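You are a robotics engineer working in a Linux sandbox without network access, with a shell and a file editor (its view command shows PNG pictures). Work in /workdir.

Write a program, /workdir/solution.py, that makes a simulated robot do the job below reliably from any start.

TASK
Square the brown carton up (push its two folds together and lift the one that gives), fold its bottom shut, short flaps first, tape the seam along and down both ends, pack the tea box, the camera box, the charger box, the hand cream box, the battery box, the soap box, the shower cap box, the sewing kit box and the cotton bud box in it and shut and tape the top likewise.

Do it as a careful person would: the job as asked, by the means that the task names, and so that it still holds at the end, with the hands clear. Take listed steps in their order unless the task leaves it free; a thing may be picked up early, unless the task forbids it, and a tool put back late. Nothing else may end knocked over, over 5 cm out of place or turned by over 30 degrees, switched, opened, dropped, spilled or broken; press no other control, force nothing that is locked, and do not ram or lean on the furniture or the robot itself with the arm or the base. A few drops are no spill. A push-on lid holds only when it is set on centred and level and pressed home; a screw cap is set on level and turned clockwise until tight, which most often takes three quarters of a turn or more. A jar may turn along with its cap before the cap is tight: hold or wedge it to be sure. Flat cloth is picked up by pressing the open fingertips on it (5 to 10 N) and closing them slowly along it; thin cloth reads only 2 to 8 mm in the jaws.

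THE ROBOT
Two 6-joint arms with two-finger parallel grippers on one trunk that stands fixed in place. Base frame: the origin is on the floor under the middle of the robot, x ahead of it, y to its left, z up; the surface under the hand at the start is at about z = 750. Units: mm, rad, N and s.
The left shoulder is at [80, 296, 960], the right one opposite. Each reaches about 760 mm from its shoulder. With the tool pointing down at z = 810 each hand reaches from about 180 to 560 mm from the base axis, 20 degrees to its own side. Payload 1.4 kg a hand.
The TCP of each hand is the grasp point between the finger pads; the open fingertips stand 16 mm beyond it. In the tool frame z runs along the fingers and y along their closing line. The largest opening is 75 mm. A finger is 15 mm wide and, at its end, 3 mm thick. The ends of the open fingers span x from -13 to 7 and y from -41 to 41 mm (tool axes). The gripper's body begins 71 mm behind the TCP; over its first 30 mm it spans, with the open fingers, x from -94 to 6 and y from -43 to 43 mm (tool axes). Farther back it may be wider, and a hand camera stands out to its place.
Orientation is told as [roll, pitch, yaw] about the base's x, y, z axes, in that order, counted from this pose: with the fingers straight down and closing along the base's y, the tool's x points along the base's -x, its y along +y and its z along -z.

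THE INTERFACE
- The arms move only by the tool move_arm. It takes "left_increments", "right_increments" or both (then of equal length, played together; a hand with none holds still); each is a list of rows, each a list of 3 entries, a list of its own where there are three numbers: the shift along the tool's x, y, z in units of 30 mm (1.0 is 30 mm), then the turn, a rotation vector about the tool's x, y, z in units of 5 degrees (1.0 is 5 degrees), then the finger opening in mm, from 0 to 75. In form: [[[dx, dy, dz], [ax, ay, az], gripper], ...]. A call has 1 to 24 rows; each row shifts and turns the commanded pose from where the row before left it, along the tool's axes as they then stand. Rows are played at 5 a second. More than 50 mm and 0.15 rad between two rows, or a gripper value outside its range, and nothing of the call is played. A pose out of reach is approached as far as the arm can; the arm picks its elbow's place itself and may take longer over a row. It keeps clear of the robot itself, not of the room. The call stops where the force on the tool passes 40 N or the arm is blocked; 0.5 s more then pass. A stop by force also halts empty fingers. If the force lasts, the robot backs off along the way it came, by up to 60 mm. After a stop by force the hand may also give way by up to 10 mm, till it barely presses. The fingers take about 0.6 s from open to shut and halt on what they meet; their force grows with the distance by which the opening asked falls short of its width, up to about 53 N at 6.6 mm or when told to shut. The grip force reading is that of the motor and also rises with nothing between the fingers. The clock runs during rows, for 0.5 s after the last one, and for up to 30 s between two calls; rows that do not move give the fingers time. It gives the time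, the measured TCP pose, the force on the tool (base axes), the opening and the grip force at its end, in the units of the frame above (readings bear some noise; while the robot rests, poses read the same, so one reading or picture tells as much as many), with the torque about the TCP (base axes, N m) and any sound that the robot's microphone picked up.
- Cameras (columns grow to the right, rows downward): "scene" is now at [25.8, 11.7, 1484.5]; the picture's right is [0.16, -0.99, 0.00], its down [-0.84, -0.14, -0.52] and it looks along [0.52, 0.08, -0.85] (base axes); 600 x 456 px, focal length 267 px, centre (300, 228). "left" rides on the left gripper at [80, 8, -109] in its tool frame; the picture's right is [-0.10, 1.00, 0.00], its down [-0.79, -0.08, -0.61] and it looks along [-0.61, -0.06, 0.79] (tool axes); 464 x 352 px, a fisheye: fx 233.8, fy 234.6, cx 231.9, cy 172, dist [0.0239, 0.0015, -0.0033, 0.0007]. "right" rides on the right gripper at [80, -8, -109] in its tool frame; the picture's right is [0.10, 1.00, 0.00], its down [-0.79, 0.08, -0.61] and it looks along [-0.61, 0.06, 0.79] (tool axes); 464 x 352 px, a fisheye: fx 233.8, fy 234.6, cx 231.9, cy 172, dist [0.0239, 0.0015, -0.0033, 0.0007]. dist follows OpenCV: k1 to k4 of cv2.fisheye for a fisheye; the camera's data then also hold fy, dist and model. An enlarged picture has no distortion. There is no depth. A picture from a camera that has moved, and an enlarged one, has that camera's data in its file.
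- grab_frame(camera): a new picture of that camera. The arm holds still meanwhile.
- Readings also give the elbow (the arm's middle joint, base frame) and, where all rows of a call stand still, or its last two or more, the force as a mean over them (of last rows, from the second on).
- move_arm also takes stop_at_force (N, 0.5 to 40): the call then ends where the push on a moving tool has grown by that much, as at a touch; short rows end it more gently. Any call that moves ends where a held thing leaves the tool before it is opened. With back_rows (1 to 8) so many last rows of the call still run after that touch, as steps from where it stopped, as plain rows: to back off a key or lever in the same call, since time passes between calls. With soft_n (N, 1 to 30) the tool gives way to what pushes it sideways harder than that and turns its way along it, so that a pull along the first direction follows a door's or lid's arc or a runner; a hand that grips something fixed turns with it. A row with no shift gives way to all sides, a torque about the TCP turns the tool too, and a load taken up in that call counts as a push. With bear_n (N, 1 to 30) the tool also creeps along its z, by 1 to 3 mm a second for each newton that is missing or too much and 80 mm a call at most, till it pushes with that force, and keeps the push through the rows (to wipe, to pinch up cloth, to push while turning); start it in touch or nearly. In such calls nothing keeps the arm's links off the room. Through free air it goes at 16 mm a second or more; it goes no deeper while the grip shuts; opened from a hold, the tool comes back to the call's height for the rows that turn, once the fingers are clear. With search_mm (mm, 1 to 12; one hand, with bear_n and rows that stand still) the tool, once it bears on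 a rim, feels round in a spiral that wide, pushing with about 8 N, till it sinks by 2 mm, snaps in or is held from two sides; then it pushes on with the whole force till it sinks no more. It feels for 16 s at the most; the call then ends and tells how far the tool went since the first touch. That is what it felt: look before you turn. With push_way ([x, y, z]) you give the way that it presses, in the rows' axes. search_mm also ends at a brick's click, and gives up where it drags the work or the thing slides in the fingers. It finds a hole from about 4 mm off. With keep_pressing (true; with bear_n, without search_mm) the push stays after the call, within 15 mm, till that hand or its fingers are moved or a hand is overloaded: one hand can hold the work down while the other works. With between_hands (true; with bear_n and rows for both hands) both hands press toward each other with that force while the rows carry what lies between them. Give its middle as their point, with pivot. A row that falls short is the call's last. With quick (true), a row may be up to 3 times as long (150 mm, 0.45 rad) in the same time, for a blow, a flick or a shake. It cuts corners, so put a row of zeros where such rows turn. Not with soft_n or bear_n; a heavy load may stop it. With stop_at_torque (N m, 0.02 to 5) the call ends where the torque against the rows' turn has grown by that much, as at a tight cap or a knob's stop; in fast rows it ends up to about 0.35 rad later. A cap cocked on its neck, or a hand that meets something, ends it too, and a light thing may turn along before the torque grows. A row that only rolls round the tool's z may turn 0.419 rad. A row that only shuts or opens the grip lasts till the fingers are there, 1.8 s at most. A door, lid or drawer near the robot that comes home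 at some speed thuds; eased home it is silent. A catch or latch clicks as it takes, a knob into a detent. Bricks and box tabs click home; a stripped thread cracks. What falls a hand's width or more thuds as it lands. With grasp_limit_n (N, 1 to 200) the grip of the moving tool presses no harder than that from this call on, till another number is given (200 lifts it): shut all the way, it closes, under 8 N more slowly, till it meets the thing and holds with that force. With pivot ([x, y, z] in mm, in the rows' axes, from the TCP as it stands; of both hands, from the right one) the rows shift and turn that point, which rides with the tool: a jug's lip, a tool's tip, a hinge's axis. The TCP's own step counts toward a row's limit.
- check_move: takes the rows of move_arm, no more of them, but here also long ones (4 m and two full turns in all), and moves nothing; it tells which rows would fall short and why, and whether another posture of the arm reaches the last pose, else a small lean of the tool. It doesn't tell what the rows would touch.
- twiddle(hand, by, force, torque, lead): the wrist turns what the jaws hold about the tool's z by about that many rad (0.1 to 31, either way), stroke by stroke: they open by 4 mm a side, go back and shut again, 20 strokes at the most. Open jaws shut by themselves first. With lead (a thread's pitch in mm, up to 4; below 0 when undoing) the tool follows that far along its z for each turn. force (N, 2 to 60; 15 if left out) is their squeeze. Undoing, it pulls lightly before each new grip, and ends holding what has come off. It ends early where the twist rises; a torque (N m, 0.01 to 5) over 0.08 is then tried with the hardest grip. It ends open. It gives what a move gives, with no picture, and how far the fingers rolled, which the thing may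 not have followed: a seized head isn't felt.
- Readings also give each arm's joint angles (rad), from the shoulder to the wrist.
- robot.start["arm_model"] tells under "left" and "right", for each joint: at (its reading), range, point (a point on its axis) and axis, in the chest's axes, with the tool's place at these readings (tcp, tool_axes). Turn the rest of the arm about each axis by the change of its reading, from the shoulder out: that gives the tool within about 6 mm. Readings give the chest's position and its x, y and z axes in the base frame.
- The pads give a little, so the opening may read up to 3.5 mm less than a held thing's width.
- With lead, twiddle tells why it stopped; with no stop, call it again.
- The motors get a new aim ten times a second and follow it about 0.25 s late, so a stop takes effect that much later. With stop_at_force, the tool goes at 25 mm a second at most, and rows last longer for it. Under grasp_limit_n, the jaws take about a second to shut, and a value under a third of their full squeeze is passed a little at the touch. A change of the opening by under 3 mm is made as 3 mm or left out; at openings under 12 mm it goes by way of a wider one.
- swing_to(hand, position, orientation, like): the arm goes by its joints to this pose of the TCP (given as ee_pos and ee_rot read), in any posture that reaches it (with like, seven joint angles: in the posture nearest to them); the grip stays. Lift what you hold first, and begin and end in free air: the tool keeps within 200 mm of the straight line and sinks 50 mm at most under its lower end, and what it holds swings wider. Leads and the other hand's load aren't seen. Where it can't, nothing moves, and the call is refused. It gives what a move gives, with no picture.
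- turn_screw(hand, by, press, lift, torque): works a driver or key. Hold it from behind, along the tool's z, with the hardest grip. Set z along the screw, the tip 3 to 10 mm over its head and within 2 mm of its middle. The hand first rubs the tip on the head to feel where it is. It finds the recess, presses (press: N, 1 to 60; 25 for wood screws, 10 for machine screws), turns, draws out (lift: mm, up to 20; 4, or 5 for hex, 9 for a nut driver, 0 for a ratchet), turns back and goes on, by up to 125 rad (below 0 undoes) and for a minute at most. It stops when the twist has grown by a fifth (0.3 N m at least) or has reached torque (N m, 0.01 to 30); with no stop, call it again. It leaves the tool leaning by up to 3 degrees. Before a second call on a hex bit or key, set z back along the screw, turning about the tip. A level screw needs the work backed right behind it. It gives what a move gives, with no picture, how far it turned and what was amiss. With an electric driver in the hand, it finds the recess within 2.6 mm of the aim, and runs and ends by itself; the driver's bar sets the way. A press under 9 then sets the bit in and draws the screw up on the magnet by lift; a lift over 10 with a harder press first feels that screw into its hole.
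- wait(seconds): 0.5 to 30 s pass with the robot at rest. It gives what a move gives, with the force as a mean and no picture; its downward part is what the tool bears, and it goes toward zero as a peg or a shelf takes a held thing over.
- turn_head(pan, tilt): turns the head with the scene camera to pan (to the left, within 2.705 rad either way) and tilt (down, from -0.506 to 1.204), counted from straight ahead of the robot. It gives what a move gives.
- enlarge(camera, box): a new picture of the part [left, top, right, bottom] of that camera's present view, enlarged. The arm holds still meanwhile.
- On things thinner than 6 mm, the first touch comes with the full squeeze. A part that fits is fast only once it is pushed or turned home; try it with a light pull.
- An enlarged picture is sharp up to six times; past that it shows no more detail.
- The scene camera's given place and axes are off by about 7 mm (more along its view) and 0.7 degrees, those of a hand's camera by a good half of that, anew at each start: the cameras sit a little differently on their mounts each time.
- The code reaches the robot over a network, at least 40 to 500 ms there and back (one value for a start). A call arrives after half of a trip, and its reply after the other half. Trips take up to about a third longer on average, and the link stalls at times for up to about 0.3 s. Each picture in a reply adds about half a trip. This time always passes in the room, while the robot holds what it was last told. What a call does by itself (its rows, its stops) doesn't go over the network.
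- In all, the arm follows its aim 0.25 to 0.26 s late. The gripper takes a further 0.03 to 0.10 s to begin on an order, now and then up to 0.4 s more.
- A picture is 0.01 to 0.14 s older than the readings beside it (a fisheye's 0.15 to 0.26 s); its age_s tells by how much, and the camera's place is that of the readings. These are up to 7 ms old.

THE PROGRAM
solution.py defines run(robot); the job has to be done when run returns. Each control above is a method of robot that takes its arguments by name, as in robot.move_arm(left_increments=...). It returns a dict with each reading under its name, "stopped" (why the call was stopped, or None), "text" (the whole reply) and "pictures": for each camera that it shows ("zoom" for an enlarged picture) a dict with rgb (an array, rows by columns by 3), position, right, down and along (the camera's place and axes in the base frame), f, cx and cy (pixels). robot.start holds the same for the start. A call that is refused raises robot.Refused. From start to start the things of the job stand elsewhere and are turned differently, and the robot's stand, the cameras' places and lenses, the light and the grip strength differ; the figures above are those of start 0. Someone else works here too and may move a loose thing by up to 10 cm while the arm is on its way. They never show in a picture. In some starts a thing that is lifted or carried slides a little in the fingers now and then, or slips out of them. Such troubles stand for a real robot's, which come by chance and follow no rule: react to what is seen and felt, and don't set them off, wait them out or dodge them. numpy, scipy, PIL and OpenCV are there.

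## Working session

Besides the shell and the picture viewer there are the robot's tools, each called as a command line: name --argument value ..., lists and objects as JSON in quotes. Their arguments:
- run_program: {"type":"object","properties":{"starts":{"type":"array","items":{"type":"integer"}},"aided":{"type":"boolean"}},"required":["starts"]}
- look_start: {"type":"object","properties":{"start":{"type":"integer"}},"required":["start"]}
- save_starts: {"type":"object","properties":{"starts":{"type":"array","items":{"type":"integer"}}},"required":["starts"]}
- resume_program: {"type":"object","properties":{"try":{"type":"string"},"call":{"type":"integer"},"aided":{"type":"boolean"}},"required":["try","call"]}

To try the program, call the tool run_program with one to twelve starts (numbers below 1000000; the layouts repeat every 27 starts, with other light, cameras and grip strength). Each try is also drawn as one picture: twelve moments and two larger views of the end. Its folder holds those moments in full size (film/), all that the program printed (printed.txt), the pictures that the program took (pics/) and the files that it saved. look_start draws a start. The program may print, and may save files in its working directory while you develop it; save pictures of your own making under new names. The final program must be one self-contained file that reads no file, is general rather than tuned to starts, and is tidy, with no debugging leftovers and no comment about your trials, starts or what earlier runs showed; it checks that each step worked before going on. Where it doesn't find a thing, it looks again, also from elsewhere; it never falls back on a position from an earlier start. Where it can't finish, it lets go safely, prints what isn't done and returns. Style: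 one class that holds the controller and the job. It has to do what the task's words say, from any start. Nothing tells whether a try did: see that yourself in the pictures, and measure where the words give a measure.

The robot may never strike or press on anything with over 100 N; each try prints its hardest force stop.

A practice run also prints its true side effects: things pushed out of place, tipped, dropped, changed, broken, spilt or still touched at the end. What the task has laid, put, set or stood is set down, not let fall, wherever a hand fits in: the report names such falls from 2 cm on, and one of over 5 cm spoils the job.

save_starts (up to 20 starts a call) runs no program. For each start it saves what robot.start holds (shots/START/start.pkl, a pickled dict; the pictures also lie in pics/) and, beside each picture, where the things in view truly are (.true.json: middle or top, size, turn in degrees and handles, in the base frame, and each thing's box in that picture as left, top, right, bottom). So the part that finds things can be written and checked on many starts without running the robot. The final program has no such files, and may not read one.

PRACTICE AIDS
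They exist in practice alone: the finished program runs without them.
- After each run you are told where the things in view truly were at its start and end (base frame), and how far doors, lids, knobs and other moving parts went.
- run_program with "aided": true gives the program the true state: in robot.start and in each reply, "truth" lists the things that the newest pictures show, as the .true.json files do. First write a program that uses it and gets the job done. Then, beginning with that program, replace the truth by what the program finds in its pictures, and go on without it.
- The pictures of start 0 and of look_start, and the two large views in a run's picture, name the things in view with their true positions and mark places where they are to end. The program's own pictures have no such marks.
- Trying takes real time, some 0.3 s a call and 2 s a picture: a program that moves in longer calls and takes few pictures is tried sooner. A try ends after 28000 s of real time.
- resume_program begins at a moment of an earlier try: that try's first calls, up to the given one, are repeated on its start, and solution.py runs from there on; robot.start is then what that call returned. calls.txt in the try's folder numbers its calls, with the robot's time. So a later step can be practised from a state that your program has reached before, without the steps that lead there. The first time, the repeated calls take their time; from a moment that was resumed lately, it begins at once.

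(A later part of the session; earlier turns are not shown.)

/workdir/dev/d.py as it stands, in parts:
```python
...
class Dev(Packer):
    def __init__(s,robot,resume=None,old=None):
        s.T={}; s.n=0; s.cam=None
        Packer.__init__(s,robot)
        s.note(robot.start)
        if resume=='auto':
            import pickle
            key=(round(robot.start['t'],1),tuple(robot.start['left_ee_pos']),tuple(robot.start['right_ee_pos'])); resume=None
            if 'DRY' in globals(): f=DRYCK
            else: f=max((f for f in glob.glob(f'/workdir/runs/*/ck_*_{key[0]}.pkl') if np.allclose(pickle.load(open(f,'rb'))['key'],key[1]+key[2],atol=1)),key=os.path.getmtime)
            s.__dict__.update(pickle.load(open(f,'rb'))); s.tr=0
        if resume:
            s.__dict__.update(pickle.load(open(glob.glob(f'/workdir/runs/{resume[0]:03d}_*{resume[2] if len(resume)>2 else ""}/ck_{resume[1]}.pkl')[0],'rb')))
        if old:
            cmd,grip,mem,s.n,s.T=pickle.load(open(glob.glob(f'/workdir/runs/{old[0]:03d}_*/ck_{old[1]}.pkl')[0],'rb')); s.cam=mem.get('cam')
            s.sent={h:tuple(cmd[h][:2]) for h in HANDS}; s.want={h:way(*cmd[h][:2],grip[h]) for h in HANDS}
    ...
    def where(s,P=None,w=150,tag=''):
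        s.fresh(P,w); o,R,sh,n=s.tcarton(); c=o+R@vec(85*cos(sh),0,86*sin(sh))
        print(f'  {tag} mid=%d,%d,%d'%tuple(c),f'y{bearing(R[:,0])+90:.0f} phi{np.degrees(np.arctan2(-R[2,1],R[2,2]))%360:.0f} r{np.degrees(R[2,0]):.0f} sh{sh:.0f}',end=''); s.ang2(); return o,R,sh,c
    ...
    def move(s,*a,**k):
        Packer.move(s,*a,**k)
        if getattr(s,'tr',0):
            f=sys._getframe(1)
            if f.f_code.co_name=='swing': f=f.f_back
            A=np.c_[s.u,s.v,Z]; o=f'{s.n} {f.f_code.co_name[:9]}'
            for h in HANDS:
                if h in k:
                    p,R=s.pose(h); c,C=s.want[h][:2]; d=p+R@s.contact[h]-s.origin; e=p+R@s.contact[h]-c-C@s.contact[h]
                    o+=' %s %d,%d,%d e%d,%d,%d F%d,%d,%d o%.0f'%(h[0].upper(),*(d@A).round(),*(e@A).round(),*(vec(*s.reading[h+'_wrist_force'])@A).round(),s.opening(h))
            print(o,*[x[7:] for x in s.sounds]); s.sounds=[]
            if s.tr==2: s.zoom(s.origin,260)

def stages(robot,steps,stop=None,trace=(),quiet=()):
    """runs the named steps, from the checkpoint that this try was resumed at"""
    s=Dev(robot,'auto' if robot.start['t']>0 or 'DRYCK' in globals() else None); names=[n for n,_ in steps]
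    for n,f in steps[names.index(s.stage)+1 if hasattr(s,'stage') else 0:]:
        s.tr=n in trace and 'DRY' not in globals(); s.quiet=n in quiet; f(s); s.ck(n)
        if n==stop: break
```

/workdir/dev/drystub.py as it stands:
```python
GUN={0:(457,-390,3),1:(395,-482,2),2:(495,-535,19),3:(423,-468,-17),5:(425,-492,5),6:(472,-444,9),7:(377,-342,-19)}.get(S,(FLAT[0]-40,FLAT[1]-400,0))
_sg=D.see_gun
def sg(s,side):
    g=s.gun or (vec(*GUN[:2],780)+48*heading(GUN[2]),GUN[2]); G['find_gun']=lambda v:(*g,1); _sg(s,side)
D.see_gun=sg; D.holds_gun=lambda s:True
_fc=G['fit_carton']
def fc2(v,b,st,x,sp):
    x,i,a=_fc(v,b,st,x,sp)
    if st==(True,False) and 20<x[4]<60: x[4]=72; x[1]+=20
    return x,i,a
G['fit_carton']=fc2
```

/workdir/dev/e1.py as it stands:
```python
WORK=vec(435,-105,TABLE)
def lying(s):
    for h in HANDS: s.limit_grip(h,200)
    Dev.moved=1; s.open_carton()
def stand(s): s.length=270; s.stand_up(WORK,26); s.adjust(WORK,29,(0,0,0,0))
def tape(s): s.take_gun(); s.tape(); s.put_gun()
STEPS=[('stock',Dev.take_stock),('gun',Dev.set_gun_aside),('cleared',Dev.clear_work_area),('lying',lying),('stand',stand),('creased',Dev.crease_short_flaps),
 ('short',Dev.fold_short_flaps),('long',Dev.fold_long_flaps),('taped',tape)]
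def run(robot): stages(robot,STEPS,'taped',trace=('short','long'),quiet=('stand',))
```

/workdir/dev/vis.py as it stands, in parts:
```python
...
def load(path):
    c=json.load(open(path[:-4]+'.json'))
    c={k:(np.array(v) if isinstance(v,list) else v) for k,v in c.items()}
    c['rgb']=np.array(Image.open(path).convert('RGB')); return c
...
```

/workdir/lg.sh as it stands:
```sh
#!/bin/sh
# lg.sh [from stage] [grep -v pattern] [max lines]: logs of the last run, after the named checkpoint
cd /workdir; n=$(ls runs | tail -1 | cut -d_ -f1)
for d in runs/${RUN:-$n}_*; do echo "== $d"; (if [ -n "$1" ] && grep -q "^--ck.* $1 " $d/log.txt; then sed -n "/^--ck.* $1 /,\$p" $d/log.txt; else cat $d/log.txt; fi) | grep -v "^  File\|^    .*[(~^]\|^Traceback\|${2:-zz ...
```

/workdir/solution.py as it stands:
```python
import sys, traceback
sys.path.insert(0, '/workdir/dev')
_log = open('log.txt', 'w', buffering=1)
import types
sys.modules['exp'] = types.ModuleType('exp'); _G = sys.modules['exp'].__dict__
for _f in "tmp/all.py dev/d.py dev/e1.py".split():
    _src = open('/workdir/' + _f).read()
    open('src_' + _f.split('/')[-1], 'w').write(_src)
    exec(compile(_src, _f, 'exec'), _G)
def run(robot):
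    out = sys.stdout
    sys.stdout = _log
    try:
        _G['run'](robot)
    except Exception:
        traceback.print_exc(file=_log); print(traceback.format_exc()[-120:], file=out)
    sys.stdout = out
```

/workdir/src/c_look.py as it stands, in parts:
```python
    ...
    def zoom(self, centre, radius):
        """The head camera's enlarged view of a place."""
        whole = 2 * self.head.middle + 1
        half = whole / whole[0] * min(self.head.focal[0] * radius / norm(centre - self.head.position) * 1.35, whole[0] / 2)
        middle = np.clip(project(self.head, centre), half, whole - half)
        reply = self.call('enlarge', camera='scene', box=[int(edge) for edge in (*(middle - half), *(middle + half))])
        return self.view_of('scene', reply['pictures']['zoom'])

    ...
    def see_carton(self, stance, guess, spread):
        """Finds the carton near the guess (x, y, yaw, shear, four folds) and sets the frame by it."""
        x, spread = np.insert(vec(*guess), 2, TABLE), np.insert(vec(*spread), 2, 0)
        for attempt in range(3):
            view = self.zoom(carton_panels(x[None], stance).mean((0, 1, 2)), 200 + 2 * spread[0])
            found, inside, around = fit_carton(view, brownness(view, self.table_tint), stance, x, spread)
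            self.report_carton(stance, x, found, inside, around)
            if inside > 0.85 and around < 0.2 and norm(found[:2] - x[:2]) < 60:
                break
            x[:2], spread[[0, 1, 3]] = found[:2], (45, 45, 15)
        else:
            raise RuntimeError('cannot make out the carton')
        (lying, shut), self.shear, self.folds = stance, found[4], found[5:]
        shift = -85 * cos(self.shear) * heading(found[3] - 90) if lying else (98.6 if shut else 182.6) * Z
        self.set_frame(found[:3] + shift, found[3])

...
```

run_program --starts '[0,2,7,12]' --aided true

```text
start 0: the program ran to its end; ended at 382 s after 238 calls; force stops 0; side effects: post carton back bottom is still touched; picture: runs/102_start0/film.png
truly, at the start (base frame, mm): brown carton middle [375.0, -38.0, 752.0], turned -78.0 degrees; tea box middle [364.0, 145.0, 773.0], turned -100.0 degrees; brown carton inside top [331.0, -47.0, 838.0], turned -78.0 degrees; camera box middle [471.0, 197.0, 772.0], turned -64.0 degrees; charger box middle [549.0, 112.0, 767.0], turned 169.0 degrees; hand cream box middle [350.0, 265.0, 768.0], turned 124.0 degrees; battery box middle [645.0, 132.0, 764.0], turned 36.0 degrees; soap box middle [647.0, 230.0, 762.0], turned 177.0 degrees; shower cap box middle [362.0, 346.0, 762.0], turned -168.0 degrees; sewing kit box middle [495.0, 290.0, 760.0], turned 75.0 degrees; cotton bud box middle [628.0, -119.0, 761.0], turned -148.0 degrees; brown carton front bottom flap middle [283.0, -57.0, 752.0], turned to 0.0 degrees (shut 90.0, open 0.0); brown carton left bottom flap middle [279.0, -22.0, 759.0], turned to 0.0 degrees (shut 90.0, open 0.0); brown carton left wall middle [367.0, -4.0, 759.0], turned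 to 2.0 degrees (shut 90.0, open 0.0); brown carton back bottom flap middle [317.0, -223.0, 762.0], turned to 0.0 degrees (shut 90.0, open 0.0); brown carton back wall middle [409.0, -204.0, 762.0], turned to 178.0 degrees (shut 90.0, open 0.0)
truly, at the end (base frame, mm): brown carton middle [528.0, -17.0, 762.0], turned -45.0 degrees; tea box middle [453.0, 438.0, 773.0], turned -159.0 degrees; brown carton inside top [504.0, -45.0, 853.0], turned -45.0 degrees; camera box middle [566.0, 438.0, 772.0], turned 17.0 degrees; charger box middle [316.0, 442.0, 767.0], turned -149.0 degrees; hand cream box middle [350.0, 265.0, 768.0], turned 124.0 degrees; battery box middle [677.0, 372.0, 764.0], turned 12.0 degrees; soap box middle [647.0, 230.0, 762.0], turned 177.0 degrees; shower cap box middle [362.0, 346.0, 762.0], turned -168.0 degrees; sewing kit box middle [495.0, 290.0, 760.0], turned 75.0 degrees; cotton bud box middle [585.0, 344.0, 761.0], turned -160.0 degrees; brown carton back bottom flap middle [487.0, -84.0, 948.0], turned to -5.9 degrees (shut 90.0, open 0.0); brown carton left bottom flap middle [423.0, -7.0, 856.0], turned to 47.5 degrees (shut 90.0, open 0.0); brown carton right bottom flap middle [552.0, -125.0, 855.0], turned to 61.1 degrees (shut 90.0, open 0.0); brown carton back wall middle [553.0, -18.0, 934.0], turned to 94.5 degrees (shut 90.0, open 0.0); brown carton left wall middle [455.0, 69.0, 852.0], turned to 85.5 degrees (shut 90.0, open 0.0)
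truly, parts that move: brown carton front bottom flap turns from 90 (shut) to 0 (open) degrees: 0 at the start, -1.6 to 0 on the way, -1.4 at the end; brown carton left bottom flap turns from 90 (shut) to 0 (open) degrees: 0 at the start, -2.5 to 82.5 on the way, 47.5 at the end; brown carton left wall turns from 90 (shut) to 0 (open) degrees: 2 at the start, 2 to 121.8 on the way, 85.5 at the end; brown carton back bottom flap turns from 90 (shut) to 0 (open) degrees: 0 at the start, -7.5 to 22.9 on the way, -5.9 at the end; brown carton back wall turns from 90 (shut) to 0 (open) degrees: 178 at the start, 58.2 to 178 on the way, 94.5 at the end; brown carton back top flap turns from 90 (shut) to 0 (open) degrees: 0 at the start, 0 to 0 on the way, 0 at the end; brown carton left top flap turns from 90 (shut) to 0 (open) degrees: 0 at the start, 0 to 0 on the way, 0 at the end; brown carton front top flap turns from 90 (shut) to 0 (open) degrees: 0 at the start, 0 to 0.9 on the way, 0.8 at the end
ges
  File "tmp/all.py", line 1165, in fold_long_flaps
  File "dev/d.py", line 112, in note_
RuntimeError: carton moved

start 2: the program ran to its end; ended at 560 s after 355 calls; force stops 0; side effects: post carton back bottom is still touched; post gun is still touched; picture: runs/102_start2/film.png
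truly, at the start (base frame, mm): tea box middle [472.0, 274.0, 773.0], turned 117.0 degrees; brown carton inside top [455.0, -137.0, 838.0], turned -83.0 degrees; camera box middle [668.0, 70.0, 772.0], turned 149.0 degrees; charger box middle [589.0, 296.0, 767.0], turned -136.0 degrees; hand cream box middle [507.0, 61.0, 768.0], turned 39.0 degrees; battery box middle [697.0, -161.0, 764.0], turned -80.0 degrees; soap box middle [404.0, 134.0, 762.0], turned -99.0 degrees; shower cap box middle [693.0, -30.0, 762.0], turned 91.0 degrees; sewing kit box middle [715.0, 159.0, 760.0], turned 148.0 degrees; brown carton left bottom flap middle [406.0, -108.0, 759.0], turned to 0.0 degrees (shut 90.0, open 0.0); brown carton front bottom flap middle [406.0, -143.0, 752.0], turned to 0.0 degrees (shut 90.0, open 0.0); brown carton left wall middle [495.0, -96.0, 759.0], turned to 2.0 degrees (shut 90.0, open 0.0); brown carton back bottom flap middle [428.0, -311.0, 762.0], turned to 0.0 degrees (shut 90.0, open 0.0); brown carton back wall middle [521.0, -300.0, 762.0], turned to 178.0 degrees (shut 90.0, open 0.0); brown carton left top flap middle [584.0, -85.0, 759.0], turned to 0.0 degrees (shut 90.0, open 0.0); brown carton front top flap middle [592.0, -119.0, 752.0], turned to 0.0 degrees (shut 90.0, open 0.0)
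truly, at the end (base frame, mm): brown carton middle [356.0, -204.0, 886.0], turned -89.0 degrees; tea box middle [472.0, 274.0, 773.0], turned 117.0 degrees; brown carton inside top [442.0, -203.0, 931.0], turned -89.0 degrees; camera box middle [668.0, 369.0, 772.0], turned -158.0 degrees; charger box middle [589.0, 296.0, 767.0], turned -136.0 degrees; hand cream box middle [540.0, 373.0, 768.0], turned 8.0 degrees; battery box middle [576.0, 197.0, 764.0], turned -9.0 degrees; soap box middle [404.0, 134.0, 762.0], turned -99.0 degrees; shower cap box middle [512.0, 134.0, 762.0], turned 161.0 degrees; sewing kit box middle [420.0, 372.0, 760.0], turned -171.0 degrees; cotton bud box middle [413.0, 227.0, 761.0], turned 18.0 degrees; brown carton left bottom flap middle [440.0, -127.0, 933.0], turned to 90.0 degrees (shut 90.0, open 0.0); blue tape gun middle [431.0, -58.0, 1082.0], turned -78.0 degrees; brown carton left wall middle [441.0, -84.0, 886.0], turned to 87.9 degrees (shut 90.0, open 0.0); brown carton back bottom flap middle [486.0, -209.0, 937.0], turned to 90.3 degrees (shut 90.0, open 0.0); brown carton back wall middle [529.0, -208.0, 886.0], turned to 92.1 degrees (shut 90.0, open 0.0)
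truly, parts that move: brown carton left bottom flap turns from 90 (shut) to 0 (open) degrees: 0 at the start, -2.2 to 90 on the way, 90 at the end; brown carton front bottom flap turns from 90 (shut) to 0 (open) degrees: 0 at the start, -1.5 to 90.3 on the way, 90.3 at the end; brown carton left wall turns from 90 (shut) to 0 (open) degrees: 2 at the start, 2 to 91.6 on the way, 87.9 at the end; brown carton back bottom flap turns from 90 (shut) to 0 (open) degrees: 0 at the start, -3.6 to 90.3 on the way, 90.3 at the end; brown carton back wall turns from 90 (shut) to 0 (open) degrees: 178 at the start, 59 to 178 on the way, 92.1 at the end; brown carton left top flap turns from 90 (shut) to 0 (open) degrees: 0 at the start, 0 to 0 on the way, 0 at the end; brown carton front top flap turns from 90 (shut) to 0 (open) degrees: 0 at the start, 0 to 0 on the way, 0 at the end; brown carton back top flap turns from 90 (shut) to 0 (open) degrees: 0 at the start, 0 to 0.4 on the way, 0.4 at the end

  File "tmp/all.py", line 625, in play
  File "tmp/all.py", line 630, in halt
RuntimeError: a hand could not get there

start 7: the program ran to its end; ended at 255 s after 143 calls; force stops 0; side effects: post carton left bottom is still touched; post carton right bottom is still touched; picture: runs/102_start7/film.png
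truly, at the start (base frame, mm): brown carton middle [377.0, 15.0, 752.0], turned -93.0 degrees; tea box middle [345.0, 465.0, 773.0], turned 89.0 degrees; brown carton inside top [332.0, 18.0, 838.0], turned -93.0 degrees; camera box middle [368.0, 332.0, 772.0], turned 51.0 degrees; charger box middle [317.0, 197.0, 767.0], turned 23.0 degrees; hand cream box middle [516.0, 265.0, 768.0], turned -16.0 degrees; battery box middle [578.0, 1.0, 764.0], turned 157.0 degrees; soap box middle [460.0, 199.0, 762.0], turned -177.0 degrees; shower cap box middle [604.0, -104.0, 762.0], turned -87.0 degrees; sewing kit box middle [513.0, 354.0, 760.0], turned -74.0 degrees; cotton bud box middle [579.0, 162.0, 761.0], turned 39.0 degrees; brown carton front bottom flap middle [283.0, 20.0, 752.0], turned to 0.0 degrees (shut 90.0, open 0.0); brown carton left bottom flap middle [289.0, 55.0, 759.0], turned to 0.0 degrees (shut 90.0, open 0.0); brown carton back bottom flap middle [273.0, -149.0, 762.0], turned to 0.0 degrees (shut 90.0, open 0.0); brown carton left wall middle [379.0, 50.0, 759.0], turned to 2.0 degrees (shut 90.0, open 0.0); brown carton back wall middle [367.0, -154.0, 762.0], turned to 178.0 degrees (shut 90.0, open 0.0)
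truly, at the end (base frame, mm): brown carton middle [349.0, -146.0, 886.0], turned -61.0 degrees; brown carton inside top [424.0, -104.0, 933.0], turned -61.0 degrees; camera box middle [368.0, 332.0, 772.0], turned 51.0 degrees; charger box middle [317.0, 197.0, 767.0], turned 23.0 degrees; battery box middle [611.0, 513.0, 764.0], turned -160.0 degrees; soap box middle [460.0, 199.0, 762.0], turned -177.0 degrees; shower cap box middle [541.0, 470.0, 762.0], turned 19.0 degrees; brown carton left bottom flap middle [364.0, 0.0, 978.0], turned to -1.1 degrees (shut 90.0, open 0.0); brown carton right bottom flap middle [484.0, -214.0, 978.0], turned to -0.4 degrees (shut 90.0, open 0.0); brown carton left wall middle [366.0, 0.0, 888.0], turned to 88.0 degrees (shut 90.0, open 0.0); brown carton right wall middle [486.0, -212.0, 888.0], turned to 88.0 degrees (shut 90.0, open 0.0); brown carton front bottom flap middle [347.0, -147.0, 980.0], turned to 0.1 degrees (shut 90.0, open 0.0); brown carton back bottom flap middle [501.0, -67.0, 984.0], turned to 0.0 degrees (shut 90.0, open 0.0); brown carton back wall middle [503.0, -66.0, 890.0], turned to 92.0 degrees (shut 90.0, open 0.0); brown carton left top flap middle [368.0, 1.0, 798.0], turned to 0.1 degrees (shut 90.0, open 0.0); brown carton right top flap middle [487.0, -211.0, 798.0], turned to -0.0 degrees (shut 90.0, open 0.0)
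truly, parts that move: brown carton front bottom flap turns from 90 (shut) to 0 (open) degrees: 0 at the start, 0 to 0.1 on the way, 0.1 at the end; brown carton left bottom flap turns from 90 (shut) to 0 (open) degrees: 0 at the start, -3 to 0 on the way, -1.1 at the end; brown carton back bottom flap turns from 90 (shut) to 0 (open) degrees: 0 at the start, 0 to 0 on the way, 0 at the end; brown carton left wall turns from 90 (shut) to 0 (open) degrees: 2 at the start, 2 to 120.1 on the way, 88 at the end; brown carton back wall turns from 90 (shut) to 0 (open) degrees: 178 at the start, 59.9 to 178 on the way, 92 at the end; brown carton back top flap turns from 90 (shut) to 0 (open) degrees: 0 at the start, 0 to 0 on the way, 0 at the end; brown carton left top flap turns from 90 (shut) to 0 (open) degrees: 0 at the start, 0 to 0.1 on the way, 0.1 at the end; brown carton front top flap turns from 90 (shut) to 0 (open) degrees: 0 at the start, 0 to 0 on the way, 0 at the end
ll.py", line 756, in see_standing
  File "tmp/all.py", line 749, in see_carton
RuntimeError: cannot make out the carton

start 12: the program ran to its end; ended at 515 s after 275 calls; force stops 0; side effects: post carton left bottom is still touched; post carton back bottom is still touched; picture: runs/102_start12/film.png
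truly, at the start (base frame, mm): brown carton middle [389.0, -138.0, 752.0], turned -95.0 degrees; tea box middle [466.0, 114.0, 773.0], turned 67.0 degrees; brown carton inside top [345.0, -134.0, 838.0], turned -95.0 degrees; camera box middle [637.0, 215.0, 772.0], turned 79.0 degrees; charger box middle [560.0, 106.0, 767.0], turned -64.0 degrees; hand cream box middle [633.0, 0.0, 768.0], turned 171.0 degrees; battery box middle [612.0, -67.0, 764.0], turned -8.0 degrees; soap box middle [328.0, 126.0, 762.0], turned -68.0 degrees; shower cap box middle [566.0, -294.0, 762.0], turned 160.0 degrees; sewing kit box middle [314.0, 276.0, 760.0], turned -55.0 degrees; cotton bud box middle [630.0, -161.0, 761.0], turned 120.0 degrees; brown carton left bottom flap middle [303.0, -95.0, 759.0], turned to 0.0 degrees (shut 90.0, open 0.0); brown carton front bottom flap middle [296.0, -130.0, 752.0], turned to 0.0 degrees (shut 90.0, open 0.0); brown carton left wall middle [392.0, -103.0, 759.0], turned to 2.0 degrees (shut 90.0, open 0.0); brown carton back bottom flap middle [281.0, -299.0, 762.0], turned to 0.0 degrees (shut 90.0, open 0.0); brown carton back wall middle [375.0, -307.0, 762.0], turned to 178.0 degrees (shut 90.0, open 0.0)
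truly, at the end (base frame, mm): brown carton middle [262.0, -248.0, 879.0], turned -80.0 degrees; tea box middle [581.0, 353.0, 773.0], turned 6.0 degrees; brown carton inside top [333.0, -234.0, 945.0], turned -80.0 degrees; camera box middle [637.0, 215.0, 772.0], turned 79.0 degrees; charger box middle [555.0, 252.0, 767.0], turned -5.0 degrees; hand cream box middle [458.0, 353.0, 768.0], turned 173.0 degrees; soap box middle [328.0, 126.0, 762.0], turned -68.0 degrees; sewing kit box middle [314.0, 276.0, 760.0], turned -55.0 degrees; cotton bud box middle [535.0, 160.0, 761.0], turned 164.0 degrees; brown carton back bottom flap middle [409.0, -226.0, 1016.0], turned to -7.1 degrees (shut 90.0, open 0.0); brown carton left bottom flap middle [305.0, -135.0, 982.0], turned to 23.6 degrees (shut 90.0, open 0.0); brown carton left wall middle [325.0, -117.0, 898.0], turned to 87.6 degrees (shut 90.0, open 0.0); brown carton back wall middle [428.0, -225.0, 924.0], turned to 92.3 degrees (shut 90.0, open 0.0); brown carton right bottom flap middle [348.0, -315.0, 948.0], turned to 92.4 degrees (shut 90.0, open 0.0); brown carton front bottom flap middle [237.0, -250.0, 970.0], turned to -1.2 degrees (shut 90.0, open 0.0); brown carton right wall middle [366.0, -357.0, 905.0], turned to 87.7 degrees (shut 90.0, open 0.0)
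truly, parts that move: brown carton left bottom flap turns from 90 (shut) to 0 (open) degrees: 0 at the start, -2.1 to 24.1 on the way, 23.6 at the end; brown carton front bottom flap turns from 90 (shut) to 0 (open) degrees: 0 at the start, -1.5 to 0 on the way, -1.2 at the end; brown carton left wall turns from 90 (shut) to 0 (open) degrees: 2 at the start, 2 to 121.7 on the way, 87.6 at the end; brown carton back bottom flap turns from 90 (shut) to 0 (open) degrees: 0 at the start, -7.1 to 0.4 on the way, -7.1 at the end; brown carton back wall turns from 90 (shut) to 0 (open) degrees: 178 at the start, 58.3 to 178 on the way, 92.3 at the end; brown carton back top flap turns from 90 (shut) to 0 (open) degrees: 0 at the start, 0 to 0 on the way, 0 at the end; brown carton left top flap turns from 90 (shut) to 0 (open) degrees: 0 at the start, 0 to 0 on the way, 0 at the end; brown carton front top flap turns from 90 (shut) to 0 (open) degrees: 0 at the start, 0 to 0 on the way, 0 at the end
ges
  File "tmp/all.py", line 1161, in fold_long_flaps
  File "dev/d.py", line 112, in note_
RuntimeError: carton moved
```

```bash
cd /workdir && ./lg.sh lying zzz 75
```

```text
== runs/102_start0
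--ck 183 lying t 286.4
192 carton 443 -91 30 87 in=0.91 ar=0.00 err=[-1.  1.] -0.9 sh2
194 carton 432 -105 29 87 in=0.88 ar=0.00 err=[-2.  1.] -0.5 sh1
--ck 194 stand t 312.9
200 carton 431 -106 30 86 1 24 1 -2 in=0.96 ar=0.06 err=[-2. -0.] -0.6 sh1 rb22
208 carton 432 -106 32 84 20 23 0 -3 in=0.96 ar=0.05 err=[-3.  0.] -0.3 sh0 rb22
--ck 208 creased t 344.2
209 fold_shor R 10,15,123 e0,-2,-2 F-3,-4,-2 o0
210 fold_shor R 9,8,94 e-1,-1,4 F-5,-7,-2 o0
  210 right mid=434,-106,886 y32 phi90 r-0 sh83 lb21 rb23
212 fold_shor R -18,5,68 e-8,4,18 F-1,1,6 o0
  212 right mid=435,-105,886 y32 phi90 r-0 sh84 Bb-4 lb21 rb49
214 fold_shor R -40,-13,16 e-5,3,16 F-4,-6,4 o0
  214 right mid=433,-107,886 y31 phi90 r-0 sh88 lb21 rb77
216 fold_shor R -41,-14,-25 e-3,2,10 F0,0,5 o0
  216 right mid=434,-107,886 y31 phi90 r0 sh88 lb21 rb121
218 fold_shor R -122,-2,114 e-2,-1,-1 F1,0,0 o0
219 fold_shor R -115,-8,84 e0,0,-1 F3,9,3 o0
  219 left mid=435,-115,886 y31 phi90 r-0 sh88 lb21
221 fold_shor R -92,-8,66 e-2,0,11 F1,-2,5 o0
  221 left mid=437,-112,887 y32 phi90 r1 sh87 lb40 rb62
223 fold_shor R -64,-14,37 e-8,2,12 F-2,-4,1 o0
  223 left mid=437,-114,886 y32 phi90 r0 sh87 lb64 rb62
225 fold_shor R -64,-14,17 e-12,2,25 F-2,0,6 o0
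  225 left mid=440,-121,886 y32 phi90 r-0 sh88 lb80
--ck 226 short t 361.6
227 carton 438 -122 31 88 75 85 -1 -2 in=0.95 ar=0.06 err=[-2. -0.] -0.6 sh0 lb80
228 fold_long L -153,85,99 e-1,1,-1 F1,1,2 o60
229 fold_long L -81,87,65 e1,3,3 F-1,0,2 o3
TEXT 230 the right forearm leant on something, up to 6 N
230 fold_long L -85,62,65 e-2,13,15 F-1,6,8 o7
  230 back 43 mid=445,-124,886 y38 phi89 r-0 sh90 Bb17 lb80
TEXT 232 the right forearm leant on something, up to 5 N
232 fold_long R -18,25,130 e-1,0,0 F-5,-7,-6 o0
233 fold_long L -73,9,95 e9,-19,75 F-1,-3,13 o18
  233 back 76 mid=445,-151,918 y40 phi73 r9 sh90 Bb23 lb82 rb84
235 fold_long R 86,16,116 e1,2,-4 F-3,-4,-3 o0
236 fold_long R 70,15,22 e0,1,-4 F4,7,3 o0
237 fold_long L -81,23,26 e1,-4,10 F1,0,1 o3 R 70,12,13 e0,-2,-5 F2,4,2 o0
  237 R on mid=540,-17,847 y45 phi6 r-2 sh86 Bb-6 lb48 rb61
RuntimeError: carton moved
== runs/102_start12
--ck 224 lying t 411.5
233 carton 445 -93 29 88 0 -1 -1 0 in=0.90 ar=0.00 err=[-0.  4.] -0.6 sh2
235 carton 432 -106 30 88 in=0.88 ar=0.00 err=[-2.  3.] -0.2 sh2
--ck 235 stand t 441.7
241 carton 378 -208 10 84 2 21 3 -3 in=0.93 ar=0.01 err=[-3.  3.] 0.1 sh0 rb22
242 carton 378 -208 10 84 2 20 3 -3 in=0.91 ar=0.03 err=[-3.  3.] 0.0 sh0 rb22
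249 carton 379 -211 10 83 21 21 0 -3 in=0.94 ar=0.01 err=[-3.  2.] 0.0 sh0 lb21 rb22
--ck 249 creased t 475.5
250 fold_shor R 10,8,123 e0,-1,-2 F-4,-4,-3 o0
251 fold_shor R 11,0,88 e1,0,-2 F2,1,2 o0
  251 right mid=394,-174,886 y6 phi90 r-0 sh81 lb21 rb22
253 fold_shor R -16,-10,69 e-6,6,19 F-2,-1,5 o0
  253 right mid=390,-171,886 y6 phi90 r-0 sh83 lb21 rb39
255 fold_shor R -41,-12,13 e-6,4,13 F-1,0,3 o0
  255 right mid=391,-177,886 y4 phi90 r-0 sh87 lb21 rb79
257 fold_shor R -41,-9,4 e-3,7,39 F2,1,24 o0
  257 right mid=393,-178,886 y3 phi90 r-0 sh88 lb21 rb84
259 fold_shor R -120,-16,115 e0,0,0 F0,-6,-3 o0
260 fold_shor R -115,-16,85 e0,0,0 F0,4,2 o0
  260 left mid=388,-180,886 y3 phi90 r0 sh88 lb21 rb46
262 fold_shor R -90,-16,54 e0,0,-1 F-1,2,1 o0
  262 left mid=388,-180,886 y3 phi90 r0 sh88 lb21 rb46
264 fold_shor R -59,-15,28 e-3,1,3 F-2,-1,3 o0
  264 left mid=385,-187,886 y5 phi90 r0 sh87 lb21 rb56
266 fold_shor R -57,-15,2 e-5,1,10 F-2,0,4 o0
  266 left mid=387,-201,886 y6 phi90 r-0 sh88 lb21 rb92
--ck 267 short t 499.0
268 carton 386 -200 6 88 85 85 -1 -4 in=0.94 ar=0.04 err=[-2.  2.] 0.1 sh1 lb21 rb92
269 fold_long L -152,82,100 e0,-2,1 F0,1,3 o59
270 fold_long L -84,87,70 e-1,3,7 F-3,-2,1 o3
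271 fold_long L -93,56,81 e-10,7,30 F-5,6,12 o13
  271 back 43 mid=366,-205,891 y10 phi86 r-0 sh88 Bb-3 lb21 rb92
273 fold_long R 11,-8,129 e0,-1,-1 F-1,1,-4 o0
274 fold_long L -71,12,112 e12,-16,91 F-4,-4,21 o27
  274 back 76 mid=344,-236,901 y10 phi75 r2 sh88 Bb-7 lb24 rb92
RuntimeError: carton moved
== runs/102_start2
--ck 255 lying t 386.6
264 carton 448 -90 28 91 0 1 -3 0 in=0.87 ar=0.00 err=[-1.  3.] -0.9 sh4
266 carton 431 -105 30 90 in=0.86 ar=0.00 err=[-2.  3.] -0.4 sh3
--ck 266 stand t 413.3
272 carton 427 -199 7 81 2 22 1 -2 in=0.95 ar=0.01 err=[-3.  1.] 0.3 sh-0 rb22
273 carton 427 -199 7 81 2 22 1 -2 in=0.94 ar=0.03 err=[-3.  1.] 0.2 sh0 rb22
281 carton 429 -199 7 82 20 22 -1 -1 in=0.96 ar=0.01 err=[-2.  0.] 0.3 sh-0 lb21 rb22
--ck 281 creased t 443.4
282 fold_shor R 10,1,123 e0,0,-2 F-2,-4,-2 o0
283 fold_shor R 10,-8,89 e0,-1,-1 F1,1,2 o0
  283 right mid=430,-199,886 y7 phi90 r-0 sh82 lb21 rb22
285 fold_shor R -16,-12,66 e-6,4,16 F0,2,7 o0
  285 right mid=429,-198,886 y7 phi90 r-0 sh82 Bb-4 lb21 rb38
287 fold_shor R -41,-13,15 e-6,3,15 F1,2,5 o0
  287 right mid=436,-200,886 y2 phi90 r0 sh87 lb21 rb73
289 fold_shor R -40,-14,-25 e-2,2,10 F-1,0,5 o0
  289 right mid=436,-200,886 y2 phi90 r0 sh88 lb21 rb119
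291 fold_shor R -120,-15,115 e0,1,0 F1,-6,-3 o0
292 fold_shor R -116,-16,84 e-1,0,-1 F1,4,1 o0
  292 left mid=432,-205,886 y4 phi90 r0 sh88 lb21 rb61
294 fold_shor R -94,-16,64 e-4,0,9 F1,-4,5 o0
  294 left mid=436,-201,889 y5 phi90 r2 sh87 lb37 rb61
296 fold_shor R -62,-18,36 e-6,-2,11 F-1,0,5 o0
  296 left mid=437,-205,886 y5 phi90 r0 sh87 lb61 rb61
298 fold_shor R -62,-14,10 e-10,2,18 F-1,0,7 o0
  298 left mid=438,-204,886 y4 phi90 r0 sh88 lb80 rb86
--ck 299 short t 460.7
300 carton 436 -204 5 87 76 85 -1 -3 in=0.96 ar=0.02 err=[-3.  0.] 0.6 sh-0 lb80 rb86
301 fold_long L -151,84,100 e-1,0,0 F0,0,0 o60
302 fold_long L -81,86,64 e0,2,2 F-4,-5,0 o3
303 fold_long L -84,49,62 e-3,0,12 F2,6,7 o3
  303 back 43 mid=431,-203,888 y4 phi89 r0 sh89 Bb26 lb81
305 fold_long R -5,-6,127 e1,0,-3 F-2,-4,-4 o0
306 fold_long L -80,27,29 e1,-1,9 F-1,1,5 o3
  306 back 76 mid=437,-206,886 y3 phi90 r-0 sh88 Bb72 lb88
308 fold_long R 85,18,119 e0,4,-1 F-2,-5,-3 o0
309 fold_long R 71,19,27 e1,5,1 F3,5,3 o0
310 fold_long L -81,25,23 e1,-2,7 F1,2,0 o3 R 73,19,19 e3,5,1 F3,4,8 o0
  310 R on mid=436,-206,886 y3 phi90 r0 sh88 Bb78 lb89 rb90
312 fold_long L -138,22,14 e-2,0,-3 F2,1,-1 o12
  312 released mid=436,-206,886 y3 phi90 r-0 sh88 Bb78 lb89 rb90
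314 fold_long R 73,15,2 e3,1,-5 F-1,2,9 o0
  314 back flat mid=435,-206,886 y3 phi90 r-0 sh88 Bb90 lb90 rb90
316 fold_long L -89,-87,62 e0,-3,0 F-2,-2,1 o3
317 fold_long L -89,-38,21 e0,-10,3 F-2,-5,1 o3
  317 front mid=438,-205,886 y2 phi90 r0 sh88 Bb90 fb74 lb90 rb90
319 fold_long L -144,-34,51 e0,1,-2 F2,2,-2 o50
320 fold_long L -132,-26,118 e-2,-1,-2 F-7,-8,-7 o53
321 fold_long L -77,-29,74 e-2,1,-1 F-9,-6,-6 o53
322 fold_long L -75,-7,8 e0,-7,1 F-6,-7,10 o53
323 fold_long R 160,-41,129 e0,-1,-1 F-5,-4,-5 o0
--ck 323 long t 506.0
327 gun [ 353. -646.] 20 m=0.38 None
  roller true [162.3  10.5  18. ] read [163.8  -1.4  18.6]
  339 on wall mid=441,-205,887 y1 phi90 r0 sh88 Bb90 fb89 lb90
  342 edge mid=441,-205,886 y1 phi90 r-0 sh88 Bb90 fb90 lb90 rip, rip
  roller true [116.2   9.6  18.8] read [113.6  -2.7  19. ]
  345 top mid=442,-205,885 y1 phi90 r-0 sh88 Bb90 fb90 lb90 rip, rip
  350 anchored mid=441,-205,886 y1 phi90 r-0 sh88 Bb90 lb90 rip
TEXT 353 right hand out of reach, approached as far as the arm can: row 10 (row 10: the arm would meet the other arm; short by 8.0 mm and 0.017 rad)
TEXT 354 right hand out of reach, approached as far as the arm can: row 1 (row 1: the arm would meet the other arm; short by 21.0 mm and 0.035 rad)
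TEXT 355 right hand out of reach, approached as far as the arm can: row 1 (row 1: the arm would meet the other arm; short by 27.0 mm and 0.052 rad)
RuntimeError: a hand could not get there
== runs/102_start7
--ck 130 lying t 225.9
139 carton 455 -92 27 89 0 0 -5 0 in=0.88 ar=0.00 err=[ 7. -1.] -0.4 sh1
141 carton 431 -108 29 89 0 0 -3 0 in=0.83 ar=0.00 err=[ 6. -1.] -0.3 sh1
142 carton 431 -108 29 90 0 0 -3 0 in=0.82 ar=0.00 err=[ 6. -1.] -0.3 sh1
143 carton 431 -108 29 89 0 0 -3 0 in=0.83 ar=0.00 err=[ 6. -1.] -0.4 sh1
RuntimeError: cannot make out the carton
```

```bash
cd /workdir
python3 - <<'E'
import sys; sys.path.insert(0,'dev'); from ed import *
sub('src/c_look.py','inside > 0.85','inside > 0.75')
sub('dev/d.py',"            if s.tr==2: s.zoom(s.origin,260)","            if s.tr==2: s.where(s.origin,130)")
sub('dev/d.py',"s.tr=n in trace and 'DRY' not in globals();","s.tr=((n in trace)+2*(n+'!' in trace))*('DRY' not in globals());")
sub('dev/e1.py',"stages(robot,STEPS,'taped',trace=('short','long')","stages(robot,STEPS,'creased',trace=('creased!','short','long')")
E
python3 dry.py 2 | tail -1
```

```text
han:l0 cam:l3 sew:l10 sho:rP18 sho:r17 sho:l12 bat:r20 bat:l12 dry ok
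```

resume_program --try "runs/102_start2" --call 266 --aided true

```text
start 2: the program ran to its end; ended at 413 s after 0 calls; force stops 0; side effects: post carton left bottom is still touched; post carton right bottom is still touched; picture: runs/103_start2/film.png
truly, at the start (base frame, mm): tea box middle [472.0, 274.0, 773.0], turned 117.0 degrees; brown carton inside top [455.0, -137.0, 838.0], turned -83.0 degrees; camera box middle [668.0, 70.0, 772.0], turned 149.0 degrees; charger box middle [589.0, 296.0, 767.0], turned -136.0 degrees; hand cream box middle [507.0, 61.0, 768.0], turned 39.0 degrees; battery box middle [697.0, -161.0, 764.0], turned -80.0 degrees; soap box middle [404.0, 134.0, 762.0], turned -99.0 degrees; shower cap box middle [693.0, -30.0, 762.0], turned 91.0 degrees; sewing kit box middle [715.0, 159.0, 760.0], turned 148.0 degrees; brown carton left bottom flap middle [406.0, -108.0, 759.0], turned to 0.0 degrees (shut 90.0, open 0.0); brown carton front bottom flap middle [406.0, -143.0, 752.0], turned to 0.0 degrees (shut 90.0, open 0.0); brown carton left wall middle [495.0, -96.0, 759.0], turned to 2.0 degrees (shut 90.0, open 0.0); brown carton back bottom flap middle [428.0, -311.0, 762.0], turned to 0.0 degrees (shut 90.0, open 0.0); brown carton back wall middle [521.0, -300.0, 762.0], turned to 178.0 degrees (shut 90.0, open 0.0); brown carton left top flap middle [584.0, -85.0, 759.0], turned to 0.0 degrees (shut 90.0, open 0.0); brown carton front top flap middle [592.0, -119.0, 752.0], turned to 0.0 degrees (shut 90.0, open 0.0)
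truly, at the end (base frame, mm): brown carton middle [356.0, -147.0, 888.0], turned -60.0 degrees; tea box middle [472.0, 274.0, 773.0], turned 117.0 degrees; brown carton inside top [431.0, -104.0, 934.0], turned -60.0 degrees; camera box middle [668.0, 369.0, 772.0], turned -158.0 degrees; hand cream box middle [540.0, 373.0, 768.0], turned 8.0 degrees; soap box middle [404.0, 134.0, 762.0], turned -99.0 degrees; shower cap box middle [512.0, 134.0, 762.0], turned 161.0 degrees; sewing kit box middle [420.0, 372.0, 760.0], turned -171.0 degrees; cotton bud box middle [413.0, 227.0, 761.0], turned 18.0 degrees; brown carton left bottom flap middle [373.0, -4.0, 981.0], turned to 0.9 degrees (shut 90.0, open 0.0); brown carton right bottom flap middle [495.0, -214.0, 977.0], turned to -0.2 degrees (shut 90.0, open 0.0); brown carton left wall middle [372.0, -2.0, 891.0], turned to 87.0 degrees (shut 90.0, open 0.0); brown carton right wall middle [495.0, -212.0, 887.0], turned to 87.0 degrees (shut 90.0, open 0.0); brown carton back bottom flap middle [510.0, -69.0, 983.0], turned to 1.0 degrees (shut 90.0, open 0.0); brown carton front bottom flap middle [357.0, -149.0, 982.0], turned to 0.3 degrees (shut 90.0, open 0.0); brown carton back wall middle [511.0, -67.0, 889.0], turned to 93.0 degrees (shut 90.0, open 0.0)
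truly, parts that move: brown carton left bottom flap turns from 90 (shut) to 0 (open) degrees: 0 at the start, -2.2 to 0.9 on the way, 0.9 at the end; brown carton front bottom flap turns from 90 (shut) to 0 (open) degrees: 0 at the start, 0 to 0.3 on the way, 0.3 at the end; brown carton left wall turns from 90 (shut) to 0 (open) degrees: 2 at the start, 2 to 121 on the way, 87 at the end; brown carton back bottom flap turns from 90 (shut) to 0 (open) degrees: 0 at the start, 0 to 1 on the way, 1 at the end; brown carton back wall turns from 90 (shut) to 0 (open) degrees: 178 at the start, 59 to 178 on the way, 93 at the end; brown carton left top flap turns from 90 (shut) to 0 (open) degrees: 0 at the start, 0 to 0 on the way, 0 at the end; brown carton front top flap turns from 90 (shut) to 0 (open) degrees: 0 at the start, 0 to 2 on the way, 2 at the end; brown carton back top flap turns from 90 (shut) to 0 (open) degrees: 0 at the start, 0 to 1.3 on the way, 1.3 at the end
le "dev/d.py", line 146, in stages
  File "dev/d.py", line 12, in __init__
ValueError: max() iterable argument is empty
```

```bash
cd /workdir && ./lg.sh; ls runs/103*/pics | head -30
```

```text
== runs/103_start2
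ValueError: max() iterable argument is empty
308_zoom.json
308_zoom.png
```

```bash
cd /workdir && python3 - <<'E'
import sys; sys.path.insert(0,'dev'); from ed import *
sub('dev/d.py',"glob.glob(f'/workdir/runs/*/ck_*_{key[0]}.pkl') if np.allclose(pickle.load(open(f,'rb'))['key'],key[1]+key[2],atol=1))","glob.glob(f'/workdir/runs/1*/ck_*_*.pkl')+glob.glob(f'/workdir/runs/2*/ck_*_*.pkl') if abs(float(f[:-4].split('_')[-1])-key[0])<2 and np.allclose(pickle.load(open(f,'rb'))['key'],key[1]+key[2],atol=2))")
sub('dev/d.py',"; resume=None\n","; resume=None; print(key)\n")
E
python3 -c "
import pickle,sys,types
sys.modules['exp']=m=types.ModuleType('exp'); exec(open('tmp/all.py').read(),m.__dict__)
print(pickle.load(open('runs/102_start2/ck_266_413.3.pkl','rb'))['key'])"; sed -n '262,270p' runs/102_start2/calls.txt | cut -c1-150; tail -3 runs/103_start2/calls.txt | cut -c1-150
```

```text
(373.1, -14.6, 997.6, 487.4, -218.4, 1006.9)
262 410.8 s move_arm
263 411.6 s move_arm
264 411.7 s enlarge
265 413.3 s move_arm
266 413.4 s enlarge
267 416.0 s move_arm
268 419.4 s move_arm
269 423.1 s move_arm
270 425.3 s move_arm
264 411.7 s enlarge
265 413.3 s move_arm
266 413.4 s enlarge
```

resume_program --try "runs/102_start2" --call 266 --aided true

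```text
start 2: the program ran to its end; ended at 445 s after 27 calls; force stops 0; side effects: none; picture: runs/104_start2/film.png
truly, at the start (base frame, mm): tea box middle [472.0, 274.0, 773.0], turned 117.0 degrees; brown carton inside top [455.0, -137.0, 838.0], turned -83.0 degrees; camera box middle [668.0, 70.0, 772.0], turned 149.0 degrees; charger box middle [589.0, 296.0, 767.0], turned -136.0 degrees; hand cream box middle [507.0, 61.0, 768.0], turned 39.0 degrees; battery box middle [697.0, -161.0, 764.0], turned -80.0 degrees; soap box middle [404.0, 134.0, 762.0], turned -99.0 degrees; shower cap box middle [693.0, -30.0, 762.0], turned 91.0 degrees; sewing kit box middle [715.0, 159.0, 760.0], turned 148.0 degrees; brown carton left bottom flap middle [406.0, -108.0, 759.0], turned to 0.0 degrees (shut 90.0, open 0.0); brown carton front bottom flap middle [406.0, -143.0, 752.0], turned to 0.0 degrees (shut 90.0, open 0.0); brown carton left wall middle [495.0, -96.0, 759.0], turned to 2.0 degrees (shut 90.0, open 0.0); brown carton back bottom flap middle [428.0, -311.0, 762.0], turned to 0.0 degrees (shut 90.0, open 0.0); brown carton back wall middle [521.0, -300.0, 762.0], turned to 178.0 degrees (shut 90.0, open 0.0); brown carton left top flap middle [584.0, -85.0, 759.0], turned to 0.0 degrees (shut 90.0, open 0.0); brown carton front top flap middle [592.0, -119.0, 752.0], turned to 0.0 degrees (shut 90.0, open 0.0)
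truly, at the end (base frame, mm): brown carton middle [313.0, -232.0, 886.0], turned -75.0 degrees; tea box middle [472.0, 274.0, 773.0], turned 117.0 degrees; brown carton inside top [397.0, -209.0, 931.0], turned -75.0 degrees; camera box middle [668.0, 369.0, 772.0], turned -158.0 degrees; charger box middle [589.0, 296.0, 767.0], turned -136.0 degrees; hand cream box middle [540.0, 373.0, 768.0], turned 8.0 degrees; battery box middle [576.0, 197.0, 764.0], turned -9.0 degrees; soap box middle [404.0, 134.0, 762.0], turned -99.0 degrees; shower cap box middle [512.0, 134.0, 762.0], turned 161.0 degrees; sewing kit box middle [420.0, 372.0, 760.0], turned -171.0 degrees; cotton bud box middle [413.0, 227.0, 761.0], turned 18.0 degrees; brown carton front bottom flap middle [312.0, -232.0, 980.0], turned to -1.5 degrees (shut 90.0, open 0.0); brown carton right bottom flap middle [428.0, -322.0, 973.0], turned to 21.5 degrees (shut 90.0, open 0.0); brown carton right wall middle [431.0, -338.0, 886.0], turned to 82.8 degrees (shut 90.0, open 0.0); brown carton back bottom flap middle [487.0, -208.0, 980.0], turned to -1.4 degrees (shut 90.0, open 0.0); brown carton left bottom flap middle [371.0, -117.0, 974.0], turned to 21.0 degrees (shut 90.0, open 0.0)
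truly, parts that move: brown carton left bottom flap turns from 90 (shut) to 0 (open) degrees: 0 at the start, 0 to 24.5 on the way, 21 at the end; brown carton front bottom flap turns from 90 (shut) to 0 (open) degrees: 0 at the start, -1.5 to 0.3 on the way, -1.5 at the end; brown carton left wall turns from 90 (shut) to 0 (open) degrees: 2 at the start, 2 to 87 on the way, 82.8 at the end; brown carton back bottom flap turns from 90 (shut) to 0 (open) degrees: 0 at the start, -1.5 to 1 on the way, -1.4 at the end; brown carton back wall turns from 90 (shut) to 0 (open) degrees: 178 at the start, 95.3 to 178 on the way, 97.2 at the end; brown carton left top flap turns from 90 (shut) to 0 (open) degrees: 0 at the start, 0 to 0 on the way, 0 at the end; brown carton front top flap turns from 90 (shut) to 0 (open) degrees: 0 at the start, 0 to 0 on the way, 0 at the end; brown carton right bottom flap turns from 90 (shut) to 0 (open) degrees: -0.2 at the start, -0.7 to 24.7 on the way, 21.5 at the end
```

```bash
cd /workdir && ./lg.sh; ls runs/104*/pics | grep png | tr '\n' ' '
```

```text
== runs/104_start2
(413.4, (373.2, -14.7, 997.7), (487.4, -218.5, 1007.1))
267 crease_sh L -115,-30,100 e0,1,-2 F-2,1,-1 o40
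   mid=429,-109,888 y32 phi90 r-1 sh85
269 crease_sh L -231,22,130 e-1,2,0 F0,0,0 o40
   mid=427,-111,887 y34 phi90 r-0 sh84
271 crease R 106,-2,52 e1,0,3 F-1,-5,-2 o3
   mid=429,-115,888 y34 phi89 r0 sh85 rb25
273 crease R 78,-47,102 e0,-1,-1 F1,-1,-3 o40
   mid=433,-113,886 y35 phi90 r-0 sh84 rb22
275 park L -445,121,89 e-1,-1,-2 F-2,-4,-6 o40 R 148,-218,91 e1,0,0 F-1,1,-2 o40
   mid=398,-217,886 y14 phi90 r0 sh82 rb22
277 carton 395 -217 15 82 2 22 1 -2 in=0.95 ar=0.01 err=[-3.  1.] 0.6 sh-0 rb22
278 carton 395 -217 15 82 2 22 1 -2 in=0.94 ar=0.01 err=[-4.  1.] 0.6 sh-0 rb22
279 crease_sh R -125,-15,109 e-1,0,-3 F-2,4,4 o60
   mid=398,-217,886 y14 phi90 r-0 sh82
281 settle R -124,-14,111 e0,0,-1 F-1,1,1 o60
   mid=398,-217,886 y14 phi90 r-0 sh82
283 crease_sh R -120,17,51 e0,1,-1 F-1,0,3 o3
   mid=399,-215,886 y15 phi90 r0 sh83
285 crease R -95,13,46 e3,0,-1 F0,-6,-1 o3
   mid=398,-219,886 y15 phi90 r0 sh83 lb24
287 crease R -78,-33,104 e0,0,1 F-2,-2,-5 o40
   mid=398,-220,886 y15 phi90 r0 sh83 lb21 rb22
289 crease_sh R -2,-20,157 e-2,0,-3 F-2,-5,-5 o40
   mid=398,-220,886 y15 phi90 r-0 sh83 lb21 rb22
291 park R 98,-109,89 e-1,0,-3 F0,3,2 o40
   mid=398,-220,886 y15 phi90 r0 sh83 lb21 rb22
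293 carton 396 -220 15 83 20 23 -1 -2 in=0.96 ar=0.01 err=[-3.  0.] 0.5 sh-0 lb21 rb22
--ck 293 creased t 444.6
309_zoom.png 311_zoom.png 313_zoom.png 315_zoom.png 317_zoom.png 319_zoom.png 320_zoom.png 321_zoom.png 323_zoom.png 325_zoom.png 328_zoom.png 330_zoom.png 332_zoom.png 334_zoom.png 336_zoom.png 337_zoom.png 
```

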